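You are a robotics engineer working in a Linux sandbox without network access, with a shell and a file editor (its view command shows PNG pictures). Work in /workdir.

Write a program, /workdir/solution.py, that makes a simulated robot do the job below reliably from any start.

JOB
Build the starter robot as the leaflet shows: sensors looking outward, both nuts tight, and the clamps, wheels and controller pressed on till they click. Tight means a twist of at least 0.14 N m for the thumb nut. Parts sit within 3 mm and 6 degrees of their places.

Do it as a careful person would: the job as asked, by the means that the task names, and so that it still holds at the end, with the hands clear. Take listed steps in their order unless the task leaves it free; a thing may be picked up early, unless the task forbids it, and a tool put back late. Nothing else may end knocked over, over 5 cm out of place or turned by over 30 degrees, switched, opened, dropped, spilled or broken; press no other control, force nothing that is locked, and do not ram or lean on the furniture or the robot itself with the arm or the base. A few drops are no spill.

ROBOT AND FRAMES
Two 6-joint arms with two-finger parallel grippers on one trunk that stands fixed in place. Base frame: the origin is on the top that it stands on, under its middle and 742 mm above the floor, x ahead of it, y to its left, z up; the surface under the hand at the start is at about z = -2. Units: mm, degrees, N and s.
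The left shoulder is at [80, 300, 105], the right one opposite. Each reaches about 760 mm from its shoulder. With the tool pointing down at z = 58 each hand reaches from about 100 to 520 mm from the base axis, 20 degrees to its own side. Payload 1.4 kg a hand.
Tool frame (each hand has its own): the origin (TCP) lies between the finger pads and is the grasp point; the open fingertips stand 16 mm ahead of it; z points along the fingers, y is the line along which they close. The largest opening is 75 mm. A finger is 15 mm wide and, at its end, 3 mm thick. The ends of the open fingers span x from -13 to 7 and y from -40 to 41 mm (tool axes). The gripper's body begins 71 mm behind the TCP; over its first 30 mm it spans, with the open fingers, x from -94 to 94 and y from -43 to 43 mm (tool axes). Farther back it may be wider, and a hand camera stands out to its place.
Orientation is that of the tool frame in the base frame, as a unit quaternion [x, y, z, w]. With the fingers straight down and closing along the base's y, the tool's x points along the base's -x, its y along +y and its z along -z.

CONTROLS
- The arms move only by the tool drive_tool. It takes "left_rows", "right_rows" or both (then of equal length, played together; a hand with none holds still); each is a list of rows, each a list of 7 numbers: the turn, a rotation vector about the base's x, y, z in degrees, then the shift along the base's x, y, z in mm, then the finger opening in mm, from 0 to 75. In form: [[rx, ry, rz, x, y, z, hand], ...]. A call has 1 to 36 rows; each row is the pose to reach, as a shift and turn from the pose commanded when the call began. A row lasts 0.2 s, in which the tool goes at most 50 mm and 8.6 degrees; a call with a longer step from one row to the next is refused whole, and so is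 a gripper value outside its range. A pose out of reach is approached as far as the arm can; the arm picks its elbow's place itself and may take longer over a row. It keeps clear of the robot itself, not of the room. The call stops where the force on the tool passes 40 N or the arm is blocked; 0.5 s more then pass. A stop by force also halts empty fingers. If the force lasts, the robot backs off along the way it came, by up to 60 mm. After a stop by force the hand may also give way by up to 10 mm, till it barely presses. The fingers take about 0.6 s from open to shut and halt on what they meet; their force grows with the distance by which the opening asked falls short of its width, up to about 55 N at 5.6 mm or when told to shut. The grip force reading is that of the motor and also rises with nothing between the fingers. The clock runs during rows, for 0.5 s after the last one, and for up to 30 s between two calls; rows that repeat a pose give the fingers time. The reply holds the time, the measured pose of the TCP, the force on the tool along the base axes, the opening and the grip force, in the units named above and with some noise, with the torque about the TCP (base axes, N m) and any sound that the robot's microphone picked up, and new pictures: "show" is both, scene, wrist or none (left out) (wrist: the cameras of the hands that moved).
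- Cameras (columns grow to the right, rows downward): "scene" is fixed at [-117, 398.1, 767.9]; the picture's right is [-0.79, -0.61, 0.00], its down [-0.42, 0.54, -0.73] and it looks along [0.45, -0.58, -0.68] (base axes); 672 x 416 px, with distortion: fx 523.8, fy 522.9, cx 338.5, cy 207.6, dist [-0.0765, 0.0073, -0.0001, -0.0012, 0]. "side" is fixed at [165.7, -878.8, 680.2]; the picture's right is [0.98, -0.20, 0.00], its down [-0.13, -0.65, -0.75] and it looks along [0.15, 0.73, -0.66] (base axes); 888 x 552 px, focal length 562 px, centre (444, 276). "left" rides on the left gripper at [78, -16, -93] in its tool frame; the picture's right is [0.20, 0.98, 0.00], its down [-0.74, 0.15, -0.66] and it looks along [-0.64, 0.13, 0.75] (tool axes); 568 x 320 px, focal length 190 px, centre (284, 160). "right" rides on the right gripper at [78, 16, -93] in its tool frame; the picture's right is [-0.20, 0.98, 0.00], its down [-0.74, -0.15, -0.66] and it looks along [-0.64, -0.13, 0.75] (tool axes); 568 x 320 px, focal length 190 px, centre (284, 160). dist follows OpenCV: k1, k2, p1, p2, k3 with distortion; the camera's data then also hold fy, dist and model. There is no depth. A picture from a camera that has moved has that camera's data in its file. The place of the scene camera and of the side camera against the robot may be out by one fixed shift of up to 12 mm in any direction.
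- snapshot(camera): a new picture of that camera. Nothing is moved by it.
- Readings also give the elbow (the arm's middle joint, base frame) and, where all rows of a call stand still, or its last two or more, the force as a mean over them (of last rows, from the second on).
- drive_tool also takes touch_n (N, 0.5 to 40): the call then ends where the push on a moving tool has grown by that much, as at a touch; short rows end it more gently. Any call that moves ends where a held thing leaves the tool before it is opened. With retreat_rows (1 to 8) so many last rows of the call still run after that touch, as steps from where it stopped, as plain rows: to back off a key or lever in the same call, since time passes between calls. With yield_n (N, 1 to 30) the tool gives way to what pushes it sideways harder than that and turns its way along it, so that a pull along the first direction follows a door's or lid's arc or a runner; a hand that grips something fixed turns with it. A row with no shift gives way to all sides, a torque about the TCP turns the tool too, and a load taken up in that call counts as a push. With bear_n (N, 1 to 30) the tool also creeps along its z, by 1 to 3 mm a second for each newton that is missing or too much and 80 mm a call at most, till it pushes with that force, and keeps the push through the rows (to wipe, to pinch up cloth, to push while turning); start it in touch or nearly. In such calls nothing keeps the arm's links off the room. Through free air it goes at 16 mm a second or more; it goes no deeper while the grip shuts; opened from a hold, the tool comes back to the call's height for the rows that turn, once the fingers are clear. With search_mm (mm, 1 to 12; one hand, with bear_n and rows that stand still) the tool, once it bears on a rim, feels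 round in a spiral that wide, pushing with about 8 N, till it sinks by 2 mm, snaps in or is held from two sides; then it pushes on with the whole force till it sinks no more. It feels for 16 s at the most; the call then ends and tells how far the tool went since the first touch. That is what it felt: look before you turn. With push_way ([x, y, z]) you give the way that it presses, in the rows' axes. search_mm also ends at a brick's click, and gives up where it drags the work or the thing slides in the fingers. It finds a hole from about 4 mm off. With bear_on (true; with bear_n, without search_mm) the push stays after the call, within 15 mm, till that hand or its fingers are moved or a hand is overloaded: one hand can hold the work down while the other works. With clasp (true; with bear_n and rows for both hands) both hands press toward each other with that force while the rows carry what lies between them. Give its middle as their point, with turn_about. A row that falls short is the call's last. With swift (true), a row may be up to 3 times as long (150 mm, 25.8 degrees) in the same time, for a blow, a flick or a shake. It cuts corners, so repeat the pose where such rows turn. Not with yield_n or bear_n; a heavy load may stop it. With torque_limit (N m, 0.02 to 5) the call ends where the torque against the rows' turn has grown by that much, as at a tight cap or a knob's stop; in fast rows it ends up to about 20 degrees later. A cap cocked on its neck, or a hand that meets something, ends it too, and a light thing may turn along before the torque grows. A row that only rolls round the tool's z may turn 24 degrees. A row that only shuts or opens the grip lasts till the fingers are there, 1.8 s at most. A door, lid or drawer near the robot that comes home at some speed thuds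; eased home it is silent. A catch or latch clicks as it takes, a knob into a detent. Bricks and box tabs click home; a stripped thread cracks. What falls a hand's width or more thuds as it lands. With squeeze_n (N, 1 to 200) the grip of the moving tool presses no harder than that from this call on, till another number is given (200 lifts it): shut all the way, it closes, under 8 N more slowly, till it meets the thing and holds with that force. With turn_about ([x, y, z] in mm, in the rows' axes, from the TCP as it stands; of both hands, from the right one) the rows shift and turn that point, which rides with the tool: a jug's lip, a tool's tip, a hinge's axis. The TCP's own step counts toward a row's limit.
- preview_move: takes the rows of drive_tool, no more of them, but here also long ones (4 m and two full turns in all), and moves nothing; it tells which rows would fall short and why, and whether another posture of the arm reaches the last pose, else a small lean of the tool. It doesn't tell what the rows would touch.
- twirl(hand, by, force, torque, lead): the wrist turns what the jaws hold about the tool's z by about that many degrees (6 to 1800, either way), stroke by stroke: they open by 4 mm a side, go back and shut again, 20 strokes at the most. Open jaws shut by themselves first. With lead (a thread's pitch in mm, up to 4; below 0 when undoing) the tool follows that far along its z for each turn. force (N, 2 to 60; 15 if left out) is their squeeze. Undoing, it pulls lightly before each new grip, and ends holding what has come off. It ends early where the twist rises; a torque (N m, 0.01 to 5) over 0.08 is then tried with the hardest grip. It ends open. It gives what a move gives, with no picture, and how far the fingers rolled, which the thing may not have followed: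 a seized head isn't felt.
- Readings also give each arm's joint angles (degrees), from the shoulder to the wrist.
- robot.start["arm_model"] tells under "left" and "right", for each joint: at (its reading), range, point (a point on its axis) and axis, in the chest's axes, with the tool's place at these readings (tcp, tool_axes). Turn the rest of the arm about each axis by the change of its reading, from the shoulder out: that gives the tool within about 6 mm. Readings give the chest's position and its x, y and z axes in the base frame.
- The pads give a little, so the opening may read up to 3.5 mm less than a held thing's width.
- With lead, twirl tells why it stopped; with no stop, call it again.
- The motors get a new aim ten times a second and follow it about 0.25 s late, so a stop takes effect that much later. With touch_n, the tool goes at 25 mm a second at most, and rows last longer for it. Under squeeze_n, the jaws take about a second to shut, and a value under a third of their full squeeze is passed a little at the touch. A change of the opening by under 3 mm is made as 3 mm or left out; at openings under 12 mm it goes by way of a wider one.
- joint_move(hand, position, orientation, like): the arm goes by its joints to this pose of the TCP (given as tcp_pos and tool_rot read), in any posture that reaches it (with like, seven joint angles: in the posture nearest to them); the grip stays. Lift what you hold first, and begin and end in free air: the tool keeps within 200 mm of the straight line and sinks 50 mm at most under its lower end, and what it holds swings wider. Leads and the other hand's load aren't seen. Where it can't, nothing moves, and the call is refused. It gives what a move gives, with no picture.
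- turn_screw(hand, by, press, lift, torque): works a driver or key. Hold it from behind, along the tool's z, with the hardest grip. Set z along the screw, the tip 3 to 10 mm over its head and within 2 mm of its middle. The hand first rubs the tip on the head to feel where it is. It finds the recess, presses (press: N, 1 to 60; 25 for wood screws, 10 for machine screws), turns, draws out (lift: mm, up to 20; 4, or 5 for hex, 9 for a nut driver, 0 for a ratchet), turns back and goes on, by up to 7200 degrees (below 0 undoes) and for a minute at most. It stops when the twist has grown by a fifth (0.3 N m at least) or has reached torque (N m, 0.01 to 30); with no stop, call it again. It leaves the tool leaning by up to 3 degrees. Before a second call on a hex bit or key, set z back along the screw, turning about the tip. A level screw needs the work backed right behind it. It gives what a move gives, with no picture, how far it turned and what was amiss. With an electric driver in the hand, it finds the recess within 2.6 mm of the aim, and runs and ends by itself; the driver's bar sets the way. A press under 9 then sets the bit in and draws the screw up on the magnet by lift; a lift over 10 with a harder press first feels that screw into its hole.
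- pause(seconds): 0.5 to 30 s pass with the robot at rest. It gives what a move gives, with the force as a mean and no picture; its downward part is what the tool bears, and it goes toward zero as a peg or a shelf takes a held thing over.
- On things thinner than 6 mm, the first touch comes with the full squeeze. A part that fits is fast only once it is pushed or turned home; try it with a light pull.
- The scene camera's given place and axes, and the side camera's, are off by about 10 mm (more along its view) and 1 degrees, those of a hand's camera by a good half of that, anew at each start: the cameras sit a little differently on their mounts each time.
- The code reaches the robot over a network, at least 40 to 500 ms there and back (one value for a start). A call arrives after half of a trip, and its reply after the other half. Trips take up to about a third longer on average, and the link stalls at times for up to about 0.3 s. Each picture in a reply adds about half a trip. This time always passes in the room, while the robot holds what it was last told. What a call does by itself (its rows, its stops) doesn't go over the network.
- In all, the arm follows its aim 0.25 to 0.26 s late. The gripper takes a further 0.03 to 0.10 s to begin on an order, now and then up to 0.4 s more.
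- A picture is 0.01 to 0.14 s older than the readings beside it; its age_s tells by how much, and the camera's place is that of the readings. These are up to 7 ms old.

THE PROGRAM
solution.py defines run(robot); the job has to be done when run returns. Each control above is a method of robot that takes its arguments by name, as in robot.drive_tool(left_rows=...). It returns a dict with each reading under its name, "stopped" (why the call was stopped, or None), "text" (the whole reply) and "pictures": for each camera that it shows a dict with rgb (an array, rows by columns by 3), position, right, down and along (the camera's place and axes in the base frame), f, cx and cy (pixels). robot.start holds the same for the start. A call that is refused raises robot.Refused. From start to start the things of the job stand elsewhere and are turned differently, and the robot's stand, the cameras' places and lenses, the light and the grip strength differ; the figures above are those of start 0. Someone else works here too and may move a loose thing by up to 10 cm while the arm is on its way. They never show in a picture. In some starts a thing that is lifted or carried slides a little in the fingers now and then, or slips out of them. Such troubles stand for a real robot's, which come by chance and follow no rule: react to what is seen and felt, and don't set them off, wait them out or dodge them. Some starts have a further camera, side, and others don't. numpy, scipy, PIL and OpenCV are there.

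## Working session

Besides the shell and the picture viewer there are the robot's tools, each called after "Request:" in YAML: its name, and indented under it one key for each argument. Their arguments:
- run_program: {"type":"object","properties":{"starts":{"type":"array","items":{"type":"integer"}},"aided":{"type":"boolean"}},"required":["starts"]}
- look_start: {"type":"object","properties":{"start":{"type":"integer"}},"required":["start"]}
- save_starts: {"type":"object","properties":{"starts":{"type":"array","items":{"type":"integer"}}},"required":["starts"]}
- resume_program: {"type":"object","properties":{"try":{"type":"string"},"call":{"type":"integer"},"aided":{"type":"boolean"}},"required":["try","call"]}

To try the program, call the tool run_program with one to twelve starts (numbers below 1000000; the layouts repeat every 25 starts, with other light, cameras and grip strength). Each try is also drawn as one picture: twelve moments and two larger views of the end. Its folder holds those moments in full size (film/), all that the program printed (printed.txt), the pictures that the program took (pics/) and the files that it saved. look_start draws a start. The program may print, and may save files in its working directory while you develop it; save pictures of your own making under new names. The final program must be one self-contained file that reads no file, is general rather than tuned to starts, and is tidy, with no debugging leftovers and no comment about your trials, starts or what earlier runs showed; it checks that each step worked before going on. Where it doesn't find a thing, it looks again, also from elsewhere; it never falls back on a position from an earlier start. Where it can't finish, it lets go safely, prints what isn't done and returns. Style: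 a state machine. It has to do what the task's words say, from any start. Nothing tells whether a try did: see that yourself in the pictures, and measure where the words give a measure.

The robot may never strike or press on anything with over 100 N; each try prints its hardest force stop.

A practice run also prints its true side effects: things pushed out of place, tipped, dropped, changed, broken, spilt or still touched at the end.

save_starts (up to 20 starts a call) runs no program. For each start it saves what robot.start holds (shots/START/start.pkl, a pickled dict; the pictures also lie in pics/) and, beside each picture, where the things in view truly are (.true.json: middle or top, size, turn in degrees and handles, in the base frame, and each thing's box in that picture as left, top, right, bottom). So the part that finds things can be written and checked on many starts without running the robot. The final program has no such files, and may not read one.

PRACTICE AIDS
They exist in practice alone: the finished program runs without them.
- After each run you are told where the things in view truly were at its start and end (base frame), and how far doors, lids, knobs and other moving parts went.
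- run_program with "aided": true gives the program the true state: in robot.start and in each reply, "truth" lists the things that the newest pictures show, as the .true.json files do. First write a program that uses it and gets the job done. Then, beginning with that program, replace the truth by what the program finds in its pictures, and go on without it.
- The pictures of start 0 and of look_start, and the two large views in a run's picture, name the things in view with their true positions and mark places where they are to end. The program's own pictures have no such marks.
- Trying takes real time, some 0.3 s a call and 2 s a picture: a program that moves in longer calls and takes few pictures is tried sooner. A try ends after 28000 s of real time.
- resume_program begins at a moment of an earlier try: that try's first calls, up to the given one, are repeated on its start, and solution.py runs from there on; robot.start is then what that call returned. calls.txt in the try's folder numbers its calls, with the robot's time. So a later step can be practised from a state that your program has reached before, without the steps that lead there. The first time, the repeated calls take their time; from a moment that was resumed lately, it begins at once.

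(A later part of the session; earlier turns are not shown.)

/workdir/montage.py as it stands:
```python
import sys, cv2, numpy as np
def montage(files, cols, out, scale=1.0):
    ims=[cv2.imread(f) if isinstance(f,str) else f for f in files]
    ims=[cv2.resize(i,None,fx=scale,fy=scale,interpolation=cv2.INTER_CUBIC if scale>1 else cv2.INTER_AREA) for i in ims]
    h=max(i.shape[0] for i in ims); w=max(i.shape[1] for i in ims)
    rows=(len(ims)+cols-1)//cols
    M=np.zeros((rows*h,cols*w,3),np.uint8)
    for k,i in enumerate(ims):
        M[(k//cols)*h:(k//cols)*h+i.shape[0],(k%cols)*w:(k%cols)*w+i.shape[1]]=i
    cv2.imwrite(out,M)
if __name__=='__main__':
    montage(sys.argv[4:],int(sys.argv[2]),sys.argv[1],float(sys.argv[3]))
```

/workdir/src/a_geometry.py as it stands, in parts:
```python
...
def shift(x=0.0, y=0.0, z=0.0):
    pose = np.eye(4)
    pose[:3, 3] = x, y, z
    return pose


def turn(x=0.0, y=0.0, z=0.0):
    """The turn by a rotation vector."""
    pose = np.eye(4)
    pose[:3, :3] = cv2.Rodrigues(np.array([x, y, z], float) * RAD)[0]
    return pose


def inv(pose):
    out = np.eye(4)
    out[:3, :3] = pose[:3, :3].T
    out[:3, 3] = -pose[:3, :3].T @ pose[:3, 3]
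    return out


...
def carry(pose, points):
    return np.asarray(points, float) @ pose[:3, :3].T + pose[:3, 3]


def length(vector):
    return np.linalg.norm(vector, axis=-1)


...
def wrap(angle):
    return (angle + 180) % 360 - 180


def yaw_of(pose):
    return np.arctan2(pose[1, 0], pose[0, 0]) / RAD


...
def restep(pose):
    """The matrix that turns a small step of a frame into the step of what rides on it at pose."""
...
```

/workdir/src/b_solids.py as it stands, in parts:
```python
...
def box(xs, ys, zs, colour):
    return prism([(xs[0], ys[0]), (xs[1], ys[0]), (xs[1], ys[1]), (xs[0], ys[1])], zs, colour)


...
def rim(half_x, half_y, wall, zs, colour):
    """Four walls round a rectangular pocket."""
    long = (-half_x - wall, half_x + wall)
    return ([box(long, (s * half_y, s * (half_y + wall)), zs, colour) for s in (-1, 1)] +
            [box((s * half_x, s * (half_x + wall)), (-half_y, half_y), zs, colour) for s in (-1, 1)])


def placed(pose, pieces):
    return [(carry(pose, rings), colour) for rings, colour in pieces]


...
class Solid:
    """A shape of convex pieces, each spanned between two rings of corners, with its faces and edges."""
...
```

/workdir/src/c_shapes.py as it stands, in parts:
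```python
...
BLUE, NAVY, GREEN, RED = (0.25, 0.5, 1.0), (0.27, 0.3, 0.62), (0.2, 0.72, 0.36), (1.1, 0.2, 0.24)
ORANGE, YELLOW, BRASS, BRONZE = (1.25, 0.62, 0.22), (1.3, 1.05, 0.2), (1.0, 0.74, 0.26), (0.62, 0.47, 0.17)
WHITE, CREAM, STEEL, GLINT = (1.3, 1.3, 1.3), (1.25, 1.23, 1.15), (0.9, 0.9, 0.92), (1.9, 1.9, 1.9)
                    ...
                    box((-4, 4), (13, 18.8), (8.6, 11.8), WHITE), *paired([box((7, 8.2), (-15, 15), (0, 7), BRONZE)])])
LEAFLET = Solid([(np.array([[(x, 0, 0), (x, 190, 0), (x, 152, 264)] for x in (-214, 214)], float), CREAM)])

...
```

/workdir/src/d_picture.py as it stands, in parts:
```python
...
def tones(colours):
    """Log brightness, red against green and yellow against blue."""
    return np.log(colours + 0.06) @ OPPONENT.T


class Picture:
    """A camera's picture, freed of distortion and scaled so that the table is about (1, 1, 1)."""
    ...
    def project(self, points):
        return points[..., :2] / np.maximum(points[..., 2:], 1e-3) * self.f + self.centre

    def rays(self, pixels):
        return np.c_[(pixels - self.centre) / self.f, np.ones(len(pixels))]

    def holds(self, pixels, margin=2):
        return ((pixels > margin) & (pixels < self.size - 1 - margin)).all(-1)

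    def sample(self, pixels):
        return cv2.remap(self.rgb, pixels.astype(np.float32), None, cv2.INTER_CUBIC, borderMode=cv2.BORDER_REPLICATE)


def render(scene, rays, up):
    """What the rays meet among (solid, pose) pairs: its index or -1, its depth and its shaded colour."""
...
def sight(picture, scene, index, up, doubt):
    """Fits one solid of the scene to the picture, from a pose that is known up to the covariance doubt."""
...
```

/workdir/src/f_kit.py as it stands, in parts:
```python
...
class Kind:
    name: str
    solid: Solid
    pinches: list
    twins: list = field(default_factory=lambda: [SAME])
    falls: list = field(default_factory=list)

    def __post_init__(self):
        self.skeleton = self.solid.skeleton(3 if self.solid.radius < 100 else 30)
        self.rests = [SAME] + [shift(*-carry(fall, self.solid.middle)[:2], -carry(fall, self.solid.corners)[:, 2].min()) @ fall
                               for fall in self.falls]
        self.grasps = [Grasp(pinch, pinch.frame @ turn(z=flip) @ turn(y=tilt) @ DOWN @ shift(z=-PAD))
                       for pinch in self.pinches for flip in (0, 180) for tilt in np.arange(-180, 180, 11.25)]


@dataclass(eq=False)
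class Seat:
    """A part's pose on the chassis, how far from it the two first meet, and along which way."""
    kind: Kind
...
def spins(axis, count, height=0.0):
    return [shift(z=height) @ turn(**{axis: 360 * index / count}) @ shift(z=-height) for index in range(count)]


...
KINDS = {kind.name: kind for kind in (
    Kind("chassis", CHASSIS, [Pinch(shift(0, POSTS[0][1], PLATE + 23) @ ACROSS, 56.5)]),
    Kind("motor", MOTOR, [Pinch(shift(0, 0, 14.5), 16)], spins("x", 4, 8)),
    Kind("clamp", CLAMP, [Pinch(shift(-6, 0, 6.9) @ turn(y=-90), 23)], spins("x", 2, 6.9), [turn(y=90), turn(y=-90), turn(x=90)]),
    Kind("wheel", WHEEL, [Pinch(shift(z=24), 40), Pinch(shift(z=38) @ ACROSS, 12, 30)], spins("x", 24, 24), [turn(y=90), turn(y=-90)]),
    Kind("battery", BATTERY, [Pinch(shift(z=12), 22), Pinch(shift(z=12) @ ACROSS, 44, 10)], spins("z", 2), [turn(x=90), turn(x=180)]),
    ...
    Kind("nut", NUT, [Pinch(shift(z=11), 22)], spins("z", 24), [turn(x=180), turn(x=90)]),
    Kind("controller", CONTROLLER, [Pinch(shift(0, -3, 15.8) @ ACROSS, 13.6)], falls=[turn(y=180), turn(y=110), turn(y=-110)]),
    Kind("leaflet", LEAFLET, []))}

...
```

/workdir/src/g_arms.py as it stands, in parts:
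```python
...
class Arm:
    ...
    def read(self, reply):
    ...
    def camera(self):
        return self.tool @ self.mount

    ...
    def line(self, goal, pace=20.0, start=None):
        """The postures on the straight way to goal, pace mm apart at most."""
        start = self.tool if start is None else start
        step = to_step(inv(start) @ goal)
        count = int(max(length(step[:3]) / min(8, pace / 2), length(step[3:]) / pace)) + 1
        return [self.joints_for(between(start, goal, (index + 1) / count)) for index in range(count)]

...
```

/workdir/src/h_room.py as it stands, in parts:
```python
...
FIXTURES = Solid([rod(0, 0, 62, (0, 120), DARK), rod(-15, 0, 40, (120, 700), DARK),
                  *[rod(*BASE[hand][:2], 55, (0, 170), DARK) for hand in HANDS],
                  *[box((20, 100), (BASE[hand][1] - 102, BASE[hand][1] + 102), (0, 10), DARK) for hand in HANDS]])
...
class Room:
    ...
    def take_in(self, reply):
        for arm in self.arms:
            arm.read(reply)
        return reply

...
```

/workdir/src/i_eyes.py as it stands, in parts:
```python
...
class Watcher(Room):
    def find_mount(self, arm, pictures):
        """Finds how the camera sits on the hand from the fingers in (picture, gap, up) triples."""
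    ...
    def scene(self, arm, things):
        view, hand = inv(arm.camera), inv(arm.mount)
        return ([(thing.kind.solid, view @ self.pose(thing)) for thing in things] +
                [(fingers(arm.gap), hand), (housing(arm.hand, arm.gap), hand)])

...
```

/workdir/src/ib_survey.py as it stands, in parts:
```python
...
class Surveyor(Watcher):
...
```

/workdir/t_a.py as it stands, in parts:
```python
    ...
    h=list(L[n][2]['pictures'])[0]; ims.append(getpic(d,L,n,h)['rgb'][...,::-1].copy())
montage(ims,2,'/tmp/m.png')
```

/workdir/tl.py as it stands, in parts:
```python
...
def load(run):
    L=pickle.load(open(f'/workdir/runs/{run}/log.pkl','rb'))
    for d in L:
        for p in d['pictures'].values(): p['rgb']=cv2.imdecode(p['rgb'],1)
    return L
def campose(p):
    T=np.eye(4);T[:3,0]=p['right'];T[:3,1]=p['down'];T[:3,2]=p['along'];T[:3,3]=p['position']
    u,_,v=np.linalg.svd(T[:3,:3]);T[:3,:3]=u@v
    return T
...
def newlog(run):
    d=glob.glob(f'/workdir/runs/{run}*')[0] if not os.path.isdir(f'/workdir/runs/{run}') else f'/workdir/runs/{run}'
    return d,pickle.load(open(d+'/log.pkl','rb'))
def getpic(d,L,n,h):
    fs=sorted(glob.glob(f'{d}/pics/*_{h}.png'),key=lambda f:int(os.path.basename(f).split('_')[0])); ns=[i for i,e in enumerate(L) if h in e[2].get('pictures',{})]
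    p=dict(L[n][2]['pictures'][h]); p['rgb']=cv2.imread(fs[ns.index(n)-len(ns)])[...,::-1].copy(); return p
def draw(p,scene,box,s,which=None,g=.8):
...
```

```bash
cd /workdir && cat > src/ia_spotting.py <<'E'
# ------------------------------------------------------------------ spotting parts in a picture

GRID, FARTHEST = 1.5, 340.0


@dataclass(eq=False)
class Find:
    """A part that a picture seems to show: how it rests, where, and how well its colours and edges fit."""
    kind: Kind
    rest: np.ndarray
    pose: np.ndarray
    fit: float
    support: float = 0.0


def misfit(tone, expected):
    """How unlike an expected colour the tones are; light and gloss may dim, brighten or pale it."""
    miss, hue = tone - expected, length(expected[..., 1:])
    return (miss[..., 0] / 0.42) ** 2 + (miss[..., 1:] ** 2).sum(-1) / (0.09 + 0.3 * hue) ** 2


class Overhead:
    """A picture redrawn on a level grid just over the table, in tones against the bare table around."""

    def __init__(self, picture, camera, table, scene, area):
        self.picture, self.camera, self.table, self.scene = picture, camera, table, scene
        steps = np.arange(-FARTHEST - 60, FARTHEST + 60, GRID)
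        self.points = np.dstack(np.meshgrid(steps + camera[0, 3], steps + camera[1, 3], table + 10, indexing="ij"))
        seen = carry(inv(camera), self.points)
        pixels = picture.project(seen)
        self.rays = seen / np.maximum(seen[..., 2:], 1)
        free = picture.holds(pixels) & (length(seen) < FARTHEST + 60) & area(self.points)
        free[free] = render(scene, self.rays[free], camera[2, :3])[0] < 0
        self.free = ndimage.binary_erosion(free, iterations=2)
        tone = tones(np.maximum(picture.sample(pixels), 0))
        bare = (self.free & (length(tone[..., 1:]) < 0.3) & (tone[..., 0] > -1.2)).astype(np.float32)[..., None]
        around = cv2.blur(tone * bare, (71, 71)) / (cv2.blur(bare, (71, 71))[..., None] + 1e-4)
        filled = np.clip(np.where(bare, tone, around) * 100 + 160, 0, 255).astype(np.uint8)
        self.tone = tone - (cv2.medianBlur(filled, 31).astype(np.float32) - 159.5) / 100
        light = self.tone[..., 0]
        detail = cv2.GaussianBlur((light - cv2.GaussianBlur(light, None, 2)) ** 2, None, 1.5)
        self.oddness = (light / np.where(light > 0, 0.12, 0.3)) ** 2 + (length(self.tone[..., 1:]) / 0.09) ** 2 + np.minimum(detail / 0.035 ** 2, 4)

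    def gain(self, cells, expected):
        """From -1 to 1, how much better than the bare table an expected colour explains these cells."""
        return np.clip((np.minimum(self.oddness[cells], 8) - 2 - misfit(self.tone[cells], expected)) / 4, -0.5, 1) * self.free[cells]

    def seeds(self, kind):
        """The cells round which most has the colours of this kind."""
        odd, likeness = np.nonzero(self.free & (self.oddness > 2)), np.zeros(self.free.shape, np.float32)
        likeness[odd] = np.max([self.gain(odd, tones(np.array(colour))) for colour in kind.colours], 0).clip(0)
        size = kind.solid.radius / GRID
        likeness = cv2.GaussianBlur(likeness, None, size / 3.5)
        peaks = np.argwhere((likeness == cv2.dilate(likeness, np.ones((int(size) + 4,) * 2))) & (likeness > 0.14))
        return sorted(peaks, key=lambda cell: -likeness[tuple(cell)])[:kind.count + 4]

    def match(self, kind, rest, yaw, seed):
        """The best place near a seed for a part that rests and is turned like this."""
        stride = max(round(kind.solid.radius / 16), 1)
        middle = carry(turn(z=yaw) @ rest, kind.solid.middle)
        eye, ray = self.camera[:3, 3], self.points[tuple(seed)] - self.camera[:3, 3]
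        share = (self.table + middle[2] - eye[2]) / ray[2]
        pose = shift(*(eye + ray * share - middle)) @ turn(z=yaw) @ rest
        patch = np.clip(seed[:, None] + stride * np.mgrid[-18:19, -18:19].reshape(2, -1), 0, len(self.free) - 1)
        owner, _, colour = render([(kind.solid, inv(self.camera) @ pose)], self.rays[tuple(patch)], self.camera[2, :3])
        moves = stride * np.mgrid[-5:6, -5:6].reshape(2, -1)
        cells = np.clip(patch[:, None, owner == 0] + moves[..., None], 0, len(self.free) - 1)
        gains = self.gain(tuple(cells), tones(colour[owner == 0]).astype(np.float32)).sum(1)
        return Find(kind, rest, shift(*moves[:, gains.argmax()] * GRID * share) @ pose, gains.max() / ((owner == 0).sum() + 10))

    def refine(self, find):
        """Fits the edges of a find, and sets it back on the table along the line of sight."""
        solid, eye = find.kind.solid, self.camera[:3, 3]
        about = restep(inv(shift(*carry(find.pose, solid.middle))) @ find.pose)
        spread = np.array([1.5, 1.5, 7, solid.radius / 9, solid.radius / 9, 3])
        seen = sight(self.picture, [(solid, inv(self.camera) @ find.pose), *self.scene], 0, self.camera[2, :3], about * spread ** 2 @ about.T)
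        level = turn(z=yaw_of(self.camera @ seen.pose @ inv(find.rest))) @ find.rest
        middle, ray = carry(level, solid.middle), carry(self.camera @ seen.pose, solid.middle) - eye
        find.pose = shift(*(eye + ray * (self.table + middle[2] - eye[2]) / ray[2] - middle)) @ level
        find.support = seen.support * seen.count / (seen.count + 4)
        return find

    def finds(self, kind, rests):
        """For each seed, the ways in which a part of this kind may lie there, the best first."""
        for seed in self.seeds(kind):
            peaks = []
            for rest in rests:
                ring = [self.match(kind, rest, yaw, seed) for yaw in np.arange(0, kind.period(rest), 15)]
                peaks += [find for index, find in enumerate(ring) if find.fit >= max(0.2, ring[index - 1].fit, ring[index + 1 - len(ring)].fit)]
            if peaks:
                best = sorted(peaks, key=lambda find: -find.fit)[:4]
                yield sorted(map(self.refine, best), key=lambda find: -find.support - find.fit)


E
python3 - <<'E'
import re
p='/workdir/src/f_kit.py'; s=open(p).read()
s=s.replace('''    name: str
    solid: Solid
    pinches: list
''','''    name: str
    count: int
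    solid: Solid
    colours: list
    pinches: list = field(default_factory=list)
''')
s=s.replace('''for tilt in np.arange(-180, 180, 11.25)]
''','''for tilt in np.arange(-180, 180, 11.25)]

    def period(self, rest):
        """The turn on the table after which a part that rests like this looks the same."""
        return 360 / sum((rest @ twin @ inv(rest))[2, 2] > 0.999 for twin in self.twins)
''')
for n,c,col in (("chassis",1,"BLUE"),("motor",2,"BRASS, BRONZE"),("clamp",2,"ORANGE"),("wheel",2,"BLACK"),("battery",1,"YELLOW"),("sensor",3,"BLACK, GREEN, RED"),("spacer",4,"CREAM"),("deck",1,"GREEN"),("nut",2,"BRASS"),("controller",1,"NAVY")):
    s=s.replace(f'Kind("{n}", {n.upper()}, ',f'Kind("{n}", {c}, {n.upper()}, [{col}], ')
s=s.replace('Kind("leaflet", LEAFLET, []))}','Kind("strip", 1, STRIP, [WHITE], twins=spins("z", 2)),\n    Kind("leaflet", 1, LEAFLET, []))}')
open(p,'w').write(s)
p='/workdir/src/c_shapes.py'; s=open(p).read()
s=s.replace('LEAFLET = Solid','STRIP = Solid([box((-60, 60), (-15, 15), (0, 2), WHITE), *[piece for x in (-40, 0, 40) for piece in placed(shift(x), rim(7.5, 3, 2, (2, 9), WHITE))]])\nLEAFLET = Solid')
open(p,'w').write(s)
E
cat > t_det.py <<'E'
from tl import *
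import time
NAMES={'robot chassis':'chassis','motor clamp':'clamp','wall sensor':'sensor','drive wheel':'wheel','spacer':'spacer','thumb nut':'nut','yellow battery':'battery','deck board':'deck','square motor':'motor'}
class Fake:
    def __init__(s,r): s.start=r
out=[]
for run in sys.argv[1:]:
    d,L=newlog(run); w=Surveyor(Fake(L[0][2])); leaf=[e[2]['notes']['leaf'] for e in L if 'leaf' in e[2].get('notes',{})][0]
    for arm in w.arms: w.find_mount(arm,[(Picture(getpic(d,L,0,arm.hand)),arm.gap,arm.camera[2,:3])])
    def area(P):
        x,y=np.moveaxis(carry(inv(leaf),P),-1,0)[:2]; return (abs(x)<560)&(y>-480)&(y<160)
    for n,(nm,a,r) in enumerate(L):
        w.take_in(r)
        for arm in w.arms:
            if arm.hand not in r['pictures']: continue
            t=time.time(); pic=Picture(getpic(d,L,n,arm.hand)); V=inv(arm.camera)
            o=Overhead(pic,arm.camera,w.world.table,[(LEAFLET,V@leaf),(FIXTURES,V)]+w.scene(arm,[]),area); t1=time.time()-t
            for k in KINDS.values():
                if not k.colours: continue
                for fs in o.finds(k,k.rests[:1]):
                    f=fs[0]; m=carry(f.pose,k.solid.middle)
                    T=[(length(m[:2]-t_['centre'][:2]),t_) for t_ in r['truth'] if NAMES[t_['name']]==k.name]
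                    e,t_=min(T,key=lambda v:v[0]) if T else (999,None)
                    out.append(dict(run=run,n=n,h=arm.hand,k=k.name,m=m,fit=f.fit,sup=f.support,e=e,dy=wrap(yaw_of(f.pose)-t_['yaw']) if t_ else 0,dist=length(m-arm.camera[:3,3]),P=V@f.pose,alt=[(round(g.fit,2),round(g.support,2)) for g in fs[1:2]]))
            print(run,n,round(t1,2),round(time.time()-t,1),end='; ',flush=True)
pickle.dump(out,open(f'/tmp/det_{sys.argv[1]}.pkl','wb'))
E
(python3 t_det.py 020_start0 020_start2 020_start14 > /tmp/o1 2>&1 & python3 t_det.py 020_start17 020_start21 > /tmp/o2 2>&1; wait); tail -c 400 /tmp/o1; tail -c 600 /tmp/o2
```

```text
0.11 2.9; 020_start14 3 0.16 1.8; 020_start14 4 0.1 1.6; 020_start14 5 0.09 1.3; 020_start14 6 0.08 1.5; 020_start14 7 0.11 2.1; 020_start14 8 0.09 2.1; 020_start14 9 0.09 1.6; 020_start14 10 0.1 2.3; 020_start14 11 0.09 1.8; 020_start14 12 0.09 2.5; 020_start14 13 0.09 2.8; 020_start14 15 0.09 1.2; 020_start14 17 0.09 2.7; 020_start14 18 0.09 2.2; 020_start14 19 0.08 1.9; 020_start14 21 0.1 1.0; _start17 15 0.1 2.6; 020_start17 17 0.12 2.8; 020_start17 18 0.1 2.3; 020_start17 19 0.11 3.1; 020_start17 20 0.11 2.8; 020_start17 22 0.1 2.8; 020_start21 0 0.1 2.6; 020_start21 0 0.1 1.6; 020_start21 3 0.09 2.4; 020_start21 4 0.09 2.5; 020_start21 5 0.09 2.7; 020_start21 6 0.1 1.5; 020_start21 7 0.09 1.5; 020_start21 8 0.09 0.9; 020_start21 9 0.16 2.3; 020_start21 10 0.1 3.4; 020_start21 11 0.1 2.6; 020_start21 12 0.1 2.3; 020_start21 13 0.1 3.1; 020_start21 15 0.1 1.0; 020_start21 17 0.1 3.1; 020_start21 18 0.09 2.1; 020_start21 19 0.14 2.7; 020_start21 20 0.1 3.6; 020_start21 22 0.13 1.0; 
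```

```bash
cd /workdir && cat > t_det2.py <<'E'
from tl import *
D=[x for f in glob.glob('/tmp/det_*.pkl') for x in pickle.load(open(f,'rb'))]
ims=[]
for k in KINDS:
    X=[x for x in D if x['k']==k]
    if not X: continue
    im=np.full((220,220,3),255,np.uint8)
    for v in range(0,221,44): cv2.line(im,(v,0),(v,220),(210,)*3); cv2.line(im,(0,v),(220,v),(210,)*3)
    cv2.rectangle(im,(0,0),(219,219),(0,0,0))
    for x in X: cv2.circle(im,(int(x['fit']*220),int(220-x['sup']*220)),3 if x['dist']<280 else 1,(0,160,0) if x['e']<28 else (0,0,255),-1)
    cv2.putText(im,k,(3,14),0,.5,(0,0,0)); ims.append(im)
montage(ims,4,'/tmp/m.png')
E
python3 t_det2.py
```

```text
(no output)
```

View /tmp/m.png

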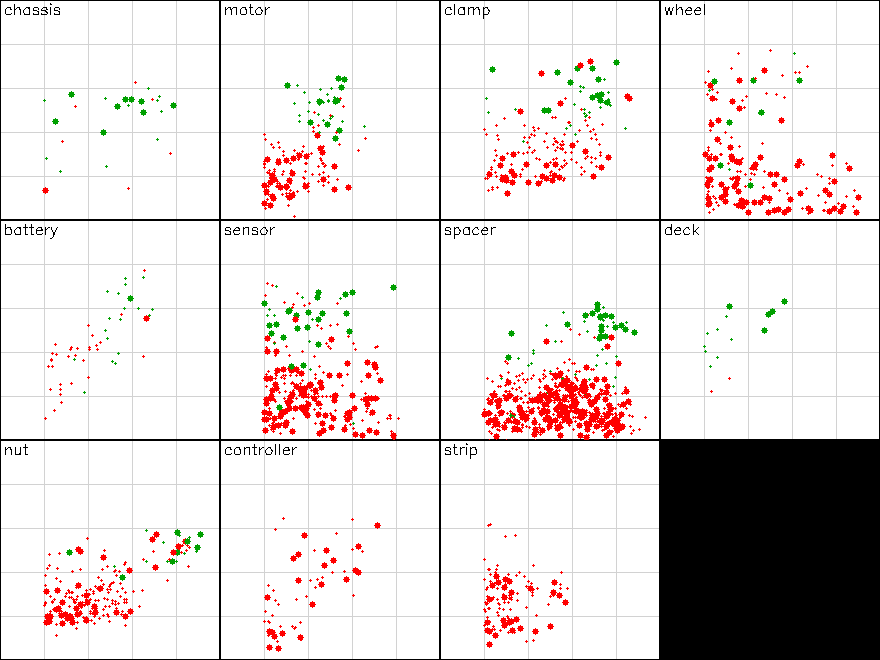

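```bash
cd /workdir && cat > t_det3.py <<'E'
from tl import *
D=[x for f in sorted(glob.glob('/tmp/det_*.pkl')) for x in pickle.load(open(f,'rb'))]
X=sorted([x for x in D if eval(sys.argv[1],{},x)],key=lambda x:x['k']); print(len(X)); ims=[]; logs={}
S=int(sys.argv[2]) if len(sys.argv)>2 else 110; over=len(sys.argv)<=3
for x in X[:(1210//S)*(660//S)]:
    d,L=logs.setdefault(x['run'],newlog(x['run'])); p=getpic(d,L,x['n'],x['h']); so=KINDS[x['k']].solid
    m=carry(x['P'],so.middle); c=Picture(p).project(m); r=int(min(so.radius*1.5*p['f']/m[2]+4,150))
    c=np.clip(c,r,np.array([568,320])-r).astype(int)
    im=draw(p,[(so,x['P'])]*over,(c[0]-r,c[1]-r,c[0]+r,c[1]+r),S/2/r)[:S,:S].copy()
    cv2.putText(im,f"{x['k'][:4]} {x['fit']*100:.0f} {x['sup']*100:.0f} e{min(x['e'],99):.0f}",(1,9),0,.36,(0,0,255)); ims.append(im)
montage(ims,1210//S,'/tmp/m.png')
E
python3 t_det3.py "e>28 and sup>.42 and dist<330"
```

```text
75
```

View /tmp/m.png

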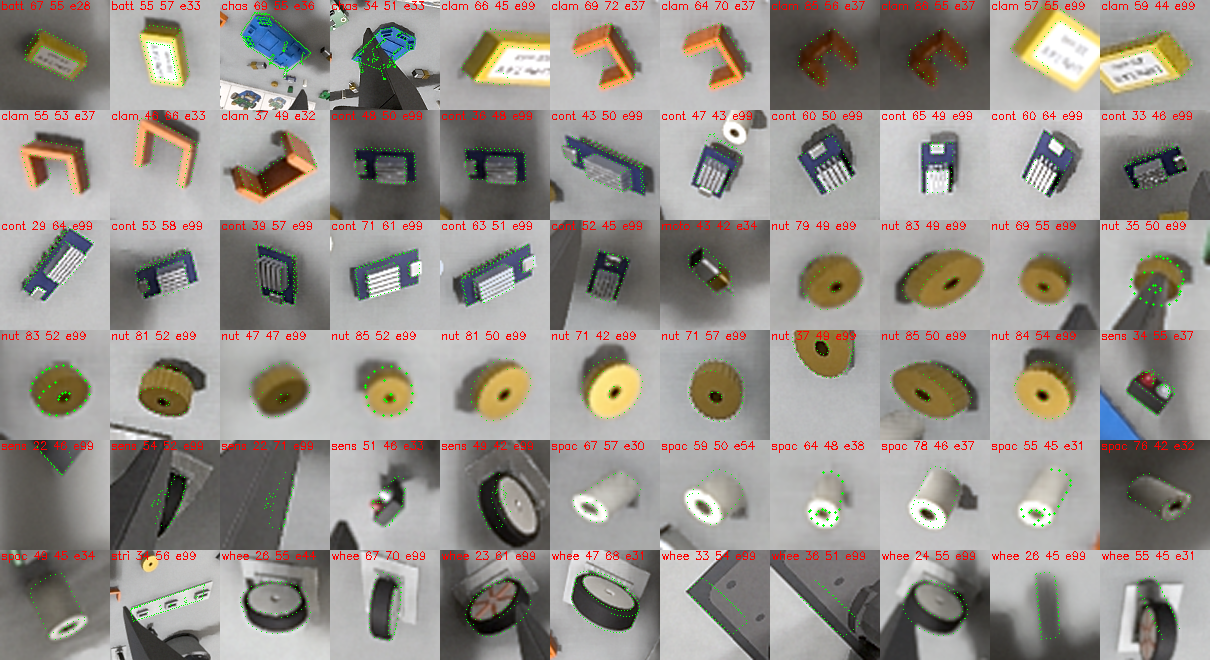

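```bash
cd /workdir && python3 t_det3.py "(k=='wheel' and sup>.43 and fit>.22 and dist<285) or (k=='deck' and dist<290) or (k=='strip' and fit>.42 and sup>.22 and dist<280)" 200 n; sed -n 1,60p t_chas.py | head -70
```

```text
24
from ba import *
def chassis(w=46,yr=59.4,yf=-59.4,c=16,th=3,bx=5.7,by=11.1,bh=10.3,ax=27.5,ty=-17.5,tx=22.5,tw=11.5,tt=2.3,tz=4.3,sy=-52.5,s2x=32,s2y=-42.5,sa=7.25,sb=2.75,st=2.6,sz=8,wi=8.3,wo=11.2,wz=7.5,x1=16.3,x2=31.6,x3=45.5,x4=42.5,ez=5.5,fz=2,p1x=26,p1y=6.5,p1r=2.25,p1z=28,p1t=30,p1q=1.4,p2x=33,p2y=48.5,p2r=2.25,p2s=27,p2R=2.7,p2z=35,p2t=37,p2q=1.6):
    sl=(shift(0,sy),shift(s2x,s2y)@turn(z=45),shift(-s2x,s2y)@turn(z=-45))
    return placed(shift(z=13.2),[prism([(-w,yr),(-w,yf+c),(-w+c,yf),(w-c,yf),(w,yf+c),(w,yr)],(-th,0),BLUE),
      box((-bx,bx),(ax-by,ax+by),(0,bh),BLUE),*placed(shift(y=ty),rim(tx,tw,tt,(0,tz),BLUE)),*[p for s in sl for p in placed(s,rim(sa,sb,st,(0,sz),BLUE))],
      *paired([*[box(xs,(ax+s*wi,ax+s*wo),(0,wz),BLUE) for xs in ((bx,x1),(x2,x3)) for s in (-1,1)],box((x4,x3),(ax-wi,ax+wi),(0,ez),BLUE),box((bx,x4),(ax-wi,ax+wi),(0,fz),BLUE),
        rod(p1x,p1y,p1r,(0,p1z),STEEL,10),cone(p1x,p1y,(p1r,p1q),(p1z,p1t),GLINT,10),rod(p2x,p2y,p2r,(0,p2s),STEEL,10),rod(p2x,p2y,p2R,(p2s,p2z),STEEL,10),cone(p2x,p2y,(p2R,p2q),(p2z,p2t),STEEL,10)])])
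def moved(S,P):
    def f(x=0,y=0,z=0,rx=0,ry=0,rz=0):
        m=carry(P,S.middle); return placed(shift(*(m+(x,y,z)))@turn(rx,ry,rz)@shift(*-m)@P,S.pieces)
    return Shape(f,(),3)
if __name__=='__main__':
  d,L=newlog('015'); C=Shape(chassis,('w','ax','p2s'),1.5); parts={}; views=[]
  for n,e in enumerate(L):
    lk=e[2].get('notes',{}).get('look')
    if not lk: continue
    k,T,s=lk[3][0]
    if not s or s<.45 or length(T[:3,3])>200 or (n>20 and n%2): continue
    B=[(C,SAME)]; occ=[(fingers(lk[1]),inv(lk[2])),(housing(lk[0],lk[1]),inv(lk[2]))]
    for i,(k,P,_) in enumerate(lk[3][1:]):
        R=inv(T)@P
        if any(np.allclose(R,se.pose,atol=1e-3) for se in SEATS):
            if i not in parts: parts[i]=(k,moved(KINDS[k].solid,R)); parts[i][1].p['z']={'motor':2,'sensor':4}.get(k,0); parts[i][1].build()
            B.append((parts[i][1],SAME))
        elif length(P[:3,3])<170 and P[2,3]>50: occ.append((KINDS[k].solid,P))
    views.append(dict(T=T,up=T[:3,2],items=[(Picture(getpic(d,L,n,lk[0])),B)],occ=occ,n=n))
  ba(views,[C]+[p[1] for p in parts.values()],[(5,1.5),(4,1),(3,.7)])
  d,L=newlog('016'); ALL=Solid(C.solid.pieces+[q for p in parts.values() for q in p[1].solid.pieces])
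  parts[99]=('spacer',moved(SPACER,SEATS[10].pose))
  for n,e in enumerate(L):
    lk=e[2].get('notes',{}).get('look')
    if not lk: continue
    T=lk[3][0][1]; pic=Picture(getpic(d,L,n,'left')); occ=[(fingers(lk[1]),inv(lk[2])),(housing(lk[0],lk[1]),inv(lk[2]))]
    s=max((sight(pic,[(ALL,T@to_pose(np.random.randn(6)*k))]+occ,0,T[:3,2],np.diag([2,2,2,3,3,3.])**2) for k in (0,1,2,2,2,2)),key=lambda s:s.support)
    print(n,round(s.support,2),end='; ')
    if s.support>.3: views+=[dict(T=s.pose,up=T[:3,2],items=[(pic,[(C,SAME)]+[(p[1],SAME) for p in parts.values()])],occ=occ,n=n)]
  ba(views,[C]+[p[1] for p in parts.values()],[(5,1.5),(4,1),(4,1),(3,.7),(3,.6),(3,.5),(3,.5)]); C.show()
  for k,p in parts.values(): print(k,end=' '); p.show()
  print(np.array([v['sup'][0] for v in views]))
  montage([overlay(v['items'][0][0],[(m,v['T']) for m,b in v['ms']],760,3) for v in [v for v in views[24:] if v['n'] in (5,10)]],2,'/tmp/m.png')
```

View /tmp/m.png

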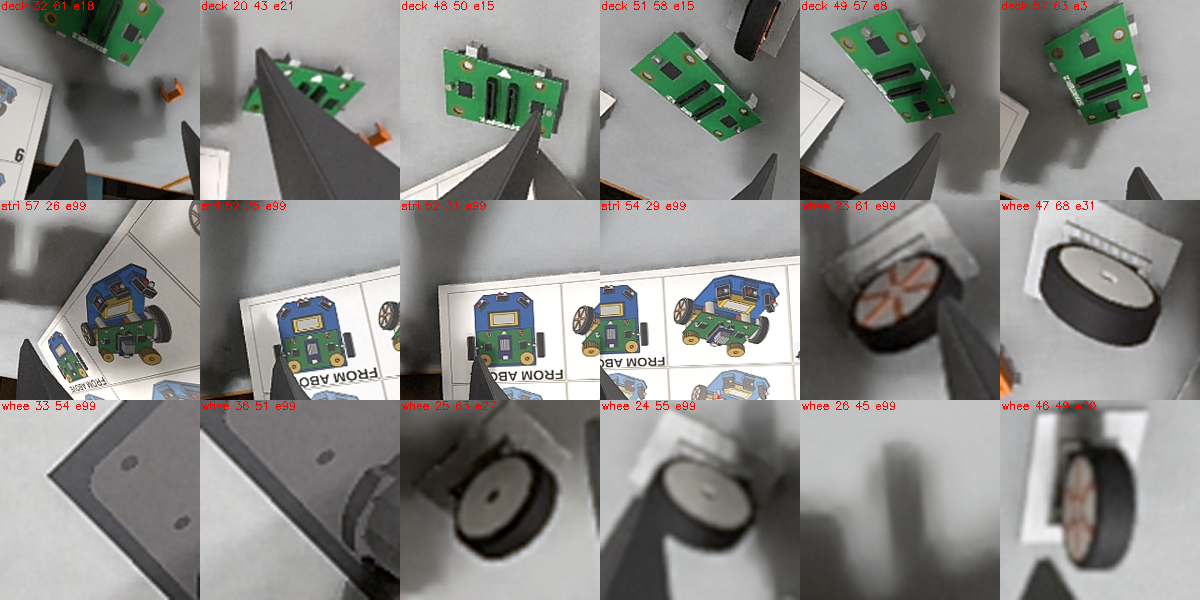

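```bash
cd /workdir && cat ba.py
```

```text
from tl import *
import inspect
def white(im):
    v=im[::2,::2].reshape(-1,3).astype(float); v=v[(v.max(1)-v.min(1)<.3*v.max(1))&(v.max(1)>45)]; v=v[v.sum(1)>np.percentile(v.sum(1),40)]; return np.median(v,0)
class Shape:
    def __init__(s,f,fixed=(),sig=3):
        s.f=f; s.p={k:float(v.default) for k,v in inspect.signature(f).parameters.items()}; s.free=[k for k in s.p if k not in fixed and fixed!='all']; s.p0=dict(s.p); s.sig=sig; s.build()
    def build(s):
        s.solid=Solid(s.f(**s.p)); s.d=[(Solid(s.f(**{**s.p,k:s.p[k]+.01})).edges-s.solid.edges)/.01 for k in s.free]
    def show(s): print(s.f.__name__,', '.join(f'{k}={v:.2f}' for k,v in s.p.items()))
def rows(m,T,blur,sh):
    moves,slopes=m.moved(T); misses=m.offsets-moves[:,None]
    w=m.strengths*np.exp(-.5*(misses/blur)**2); w*=(m.trust/(w.sum(1)+.15)/(.7+blur**2))[:,None]
    W=w.sum(1)+1e-12; r=(w*misses).sum(1)/W
    Js=np.array([((d[m.edges,0]*(1-m.shares[:,None])+d[m.edges,1]*m.shares[:,None])*slopes[:,3:]).sum(1) for d in sh.d]).reshape(len(sh.d),m.count).T
    return r,W,slopes,Js
def adj(L):
    Ri=L[:3,:3].T; t=L[:3,3]; A=np.zeros((6,6)); A[:3,:3]=Ri; A[3:,3:]=Ri
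    A[3:,:3]=-Ri@np.array([[0,-t[2],t[1]],[t[2],0,-t[0]],[-t[1],t[0],0]])*RAD
    return A
def ba(views,shapes,sched,geo=True):
    idx={};n=0
    for s in shapes: idx[s]=np.arange(n,n+len(s.free)); n+=len(s.free)
    for reach,blur in sched:
        HS=np.zeros((n,n));gS=np.zeros(n);keep=[]
        for v in views:
            ms=[]
            for pic,bodies in v['items']:
                scene=[(b[0].solid,v['T']@b[1]) for b in bodies]+v.get('occ',[])
                ms+=[(Match(pic,scene,i,v['up'],reach),b) for i,b in enumerate(bodies) if b[0] in idx]
            ms=[x for x in ms if x[0].count]
            for it in range(4):
                H=np.zeros((6+n,6+n));g=np.zeros(6+n)
                for m,(sh,Lc) in ms:
                    r,W,Jp,Js=rows(m,v['T']@Lc,blur,sh); J=np.c_[Jp@adj(Lc),Js]; ii=np.r_[:6,6+idx[sh]]
                    H[np.ix_(ii,ii)]+=(J.T*W)@J; g[ii]+=J.T@(W*r)
                v['H']=H[:6,:6].copy()
                if 'prior' in v:
                    A=adj(inv(v['T'])); e=to_step(v['prior'][0]@inv(v['T'])); w=v['prior'][1]
                    H[:6,:6]+=(A.T*w)@A; g[:6]+=A.T@(w*e)
                Hi=np.linalg.inv(H[:6,:6]+np.eye(6)*.01)
                if it<3: v['T']=v['T']@to_pose(Hi@g[:6])
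            HS+=H[6:,6:]-H[6:,:6]@Hi@H[:6,6:]; gS+=g[6:]-H[6:,:6]@Hi@g[:6]; keep.append((Hi,H,g))
            v['sup']=[m.support(v['T']@b[1]) for m,b in ms]; v['ms']=ms
        for s in shapes:
            HS[idx[s],idx[s]]+=1/s.sig**2; gS[idx[s]]+=np.array([s.p0[k]-s.p[k] for k in s.free])/s.sig**2
        d=np.linalg.solve(HS,gS)*geo
        for s in shapes:
            for k,x in zip(s.free,d[idx[s]]): s.p[k]+=x
            if geo: s.build()
        for v,(Hi,H,g) in zip(views,keep): v['T']=v['T']@to_pose(Hi@(g[:6]-H[:6,6:]@d))
def overlay(pic,mts,size=450,pad=8,box=None):
    P=[pic.project(carry(T,m.points)) for m,T in mts]; A=np.vstack(P) if box is None else box
    if not len(A): return np.zeros((size,size,3),np.uint8)
    c=(A.min(0)+A.max(0))/2; r=np.ptp(A,axis=0).max()/2+pad; s=size/2/r
    o=cv2.warpAffine(pic.rgb,np.array([[s,0,(r-c[0])*s],[0,s,(r-c[1])*s]]),(size,size),flags=cv2.INTER_CUBIC)
    o=(np.clip(o[...,::-1]/1.4,0,1)**.6*255).astype(np.uint8).copy()
    for (m,T),p in zip(mts,P):
        if not m.count: continue
        sup=(m.strengths*np.exp(-.5*((m.offsets-m.moved(T)[0][:,None])/.8)**2)).max(1)
        for u,w in zip(p,sup): cv2.circle(o,tuple(np.rint((u-c+r)*s*8).astype(int)),7,(0,255,0) if w>.3 else (0,0,255),-1,cv2.LINE_AA,3)
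    return o
MOUNT={'right':to_pose([-29.52,-36.26,96.78,76.88,15.91,-94.31]),'left':to_pose([-34.35,-27.96,74.66,77.02,-15.45,-93.04])}
```

```bash
cd /workdir && python3 - <<'E'
import pickle
L=pickle.load(open('runs/020_start2/log.pkl','rb'))
last=None
for n,e in enumerate(L):
    t=[t for t in e[2]['truth'] if t['name']=='deck board']
    if t and t[0]['centre']!=last: last=t[0]['centre']; print(n,{k:v for k,v in t[0].items() if k!='box'},e[2]['left_tcp_pos'],e[2]['right_tcp_pos'],e[2]['clock'])
print(L[0][2].keys()); print(L[0][2]['arm_model']['left'])
E
cat runs/020_start2/printed.txt | tail -3 | cut -c1-300
cat > t_a.py <<'E'
from tl import *
ims=[]
for s,c in ((0,'side'),(9,'side'),(17,'side'),(7,'side')):
    S=pickle.load(open(f'shots/{s}/start.pkl','rb')); p=S['pictures'][c]; V=inv(campose(p)); leaf=pickle.load(open('leaf.pkl','rb'))[s]
    im=draw(p,[(FIXTURES,V),(LEAFLET,V@leaf),(Solid([box((-600,600),(-480,200),(-9,-8),RED)]),V@leaf)],(0,0,888,552),1)
    ims.append(cv2.resize(im,None,fx=.75,fy=.75,interpolation=cv2.INTER_AREA))
montage(ims,2,'/tmp/m.png')
E
python3 t_a.py
```

```text
0 {'name': 'deck board', 'centre': [270.0, 82.0, 16.0], 'size': [84.0, 56.0, 10.0], 'yaw': -68.0, 'tilt': 0, 'foot_top_z': [11.0, 21.0]} [399.8, 299.5, 114.8] [398.2, -297.1, 126.7] 0.0
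1 {'name': 'deck board', 'centre': [261.0, 60.0, 16.0], 'size': [84.0, 56.0, 10.0], 'yaw': -62.0, 'tilt': 0, 'foot_top_z': [11.0, 21.0]} [191.1, 300.6, 185.9] [398.2, -296.9, 126.7] 2.4
12 {'name': 'deck board', 'centre': [259.0, 51.0, 16.0], 'size': [84.0, 56.0, 10.0], 'yaw': -73.0, 'tilt': 0, 'foot_top_z': [11.0, 21.0]} [287.3, 73.2, 125.2] [640.4, -296.9, 98.3] 44.7
dict_keys(['stopped', 'text', 'clock', 'left_tcp_pos', 'left_tool_rot', 'left_force', 'left_torque', 'left_finger_gap', 'left_gripper_force', 'left_joint angles', 'left_elbow', 'right_tcp_pos', 'right_tool_rot', 'right_force', 'right_torque', 'right_finger_gap', 'right_gripper_force', 'right_joint angles', 'right_elbow', 'chest position', 'chest axes', 'truth', 'arm_model', 'pictures'])
{'at': [0.1, 24.27, 0.0, 77.25, 77.71, 90.05, 0.11], 'range': [[-148.0, 173.0], [-88.0, 118.0], [0.0, 0.0], [2.0, 175.0], [-88.0, 88.0], [2.0, 178.0], [-118.0, 118.0]], 'point': [[60.0, 300.0, -40.9], [80.0, 299.9, 0.0], [80.0, 299.9, 0.0], [188.5, 299.8, 240.7], [440.5, 299.3, 250.6], [481.0, 299.3, 177.1], [442.0, 299.4, 141.3]], 'axis': [[0.0, 0.0, -1.0], [0.0017, 1.0, 0.0], [0.0, 0.0, 0.0], [0.0017, 1.0, 0.0], [0.0017, 1.0, 0.0], [0.9999, -0.0017, 0.0136], [-0.0136, -0.0008, 0.9999]], 'slides': [False, False, False, False, False, False, False], 'tcp': [399.8, 299.5, 9.7], 'tool_axes': [[-0.9999, -0.0003, -0.0136], [-0.0003, 1.0, 0.0008], [0.0136, 0.0008, -0.9999]]}
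    raise Trouble(f"the {arm.hand} arm did not arrive")
<run_path>.Trouble: the right arm did not arrive
```

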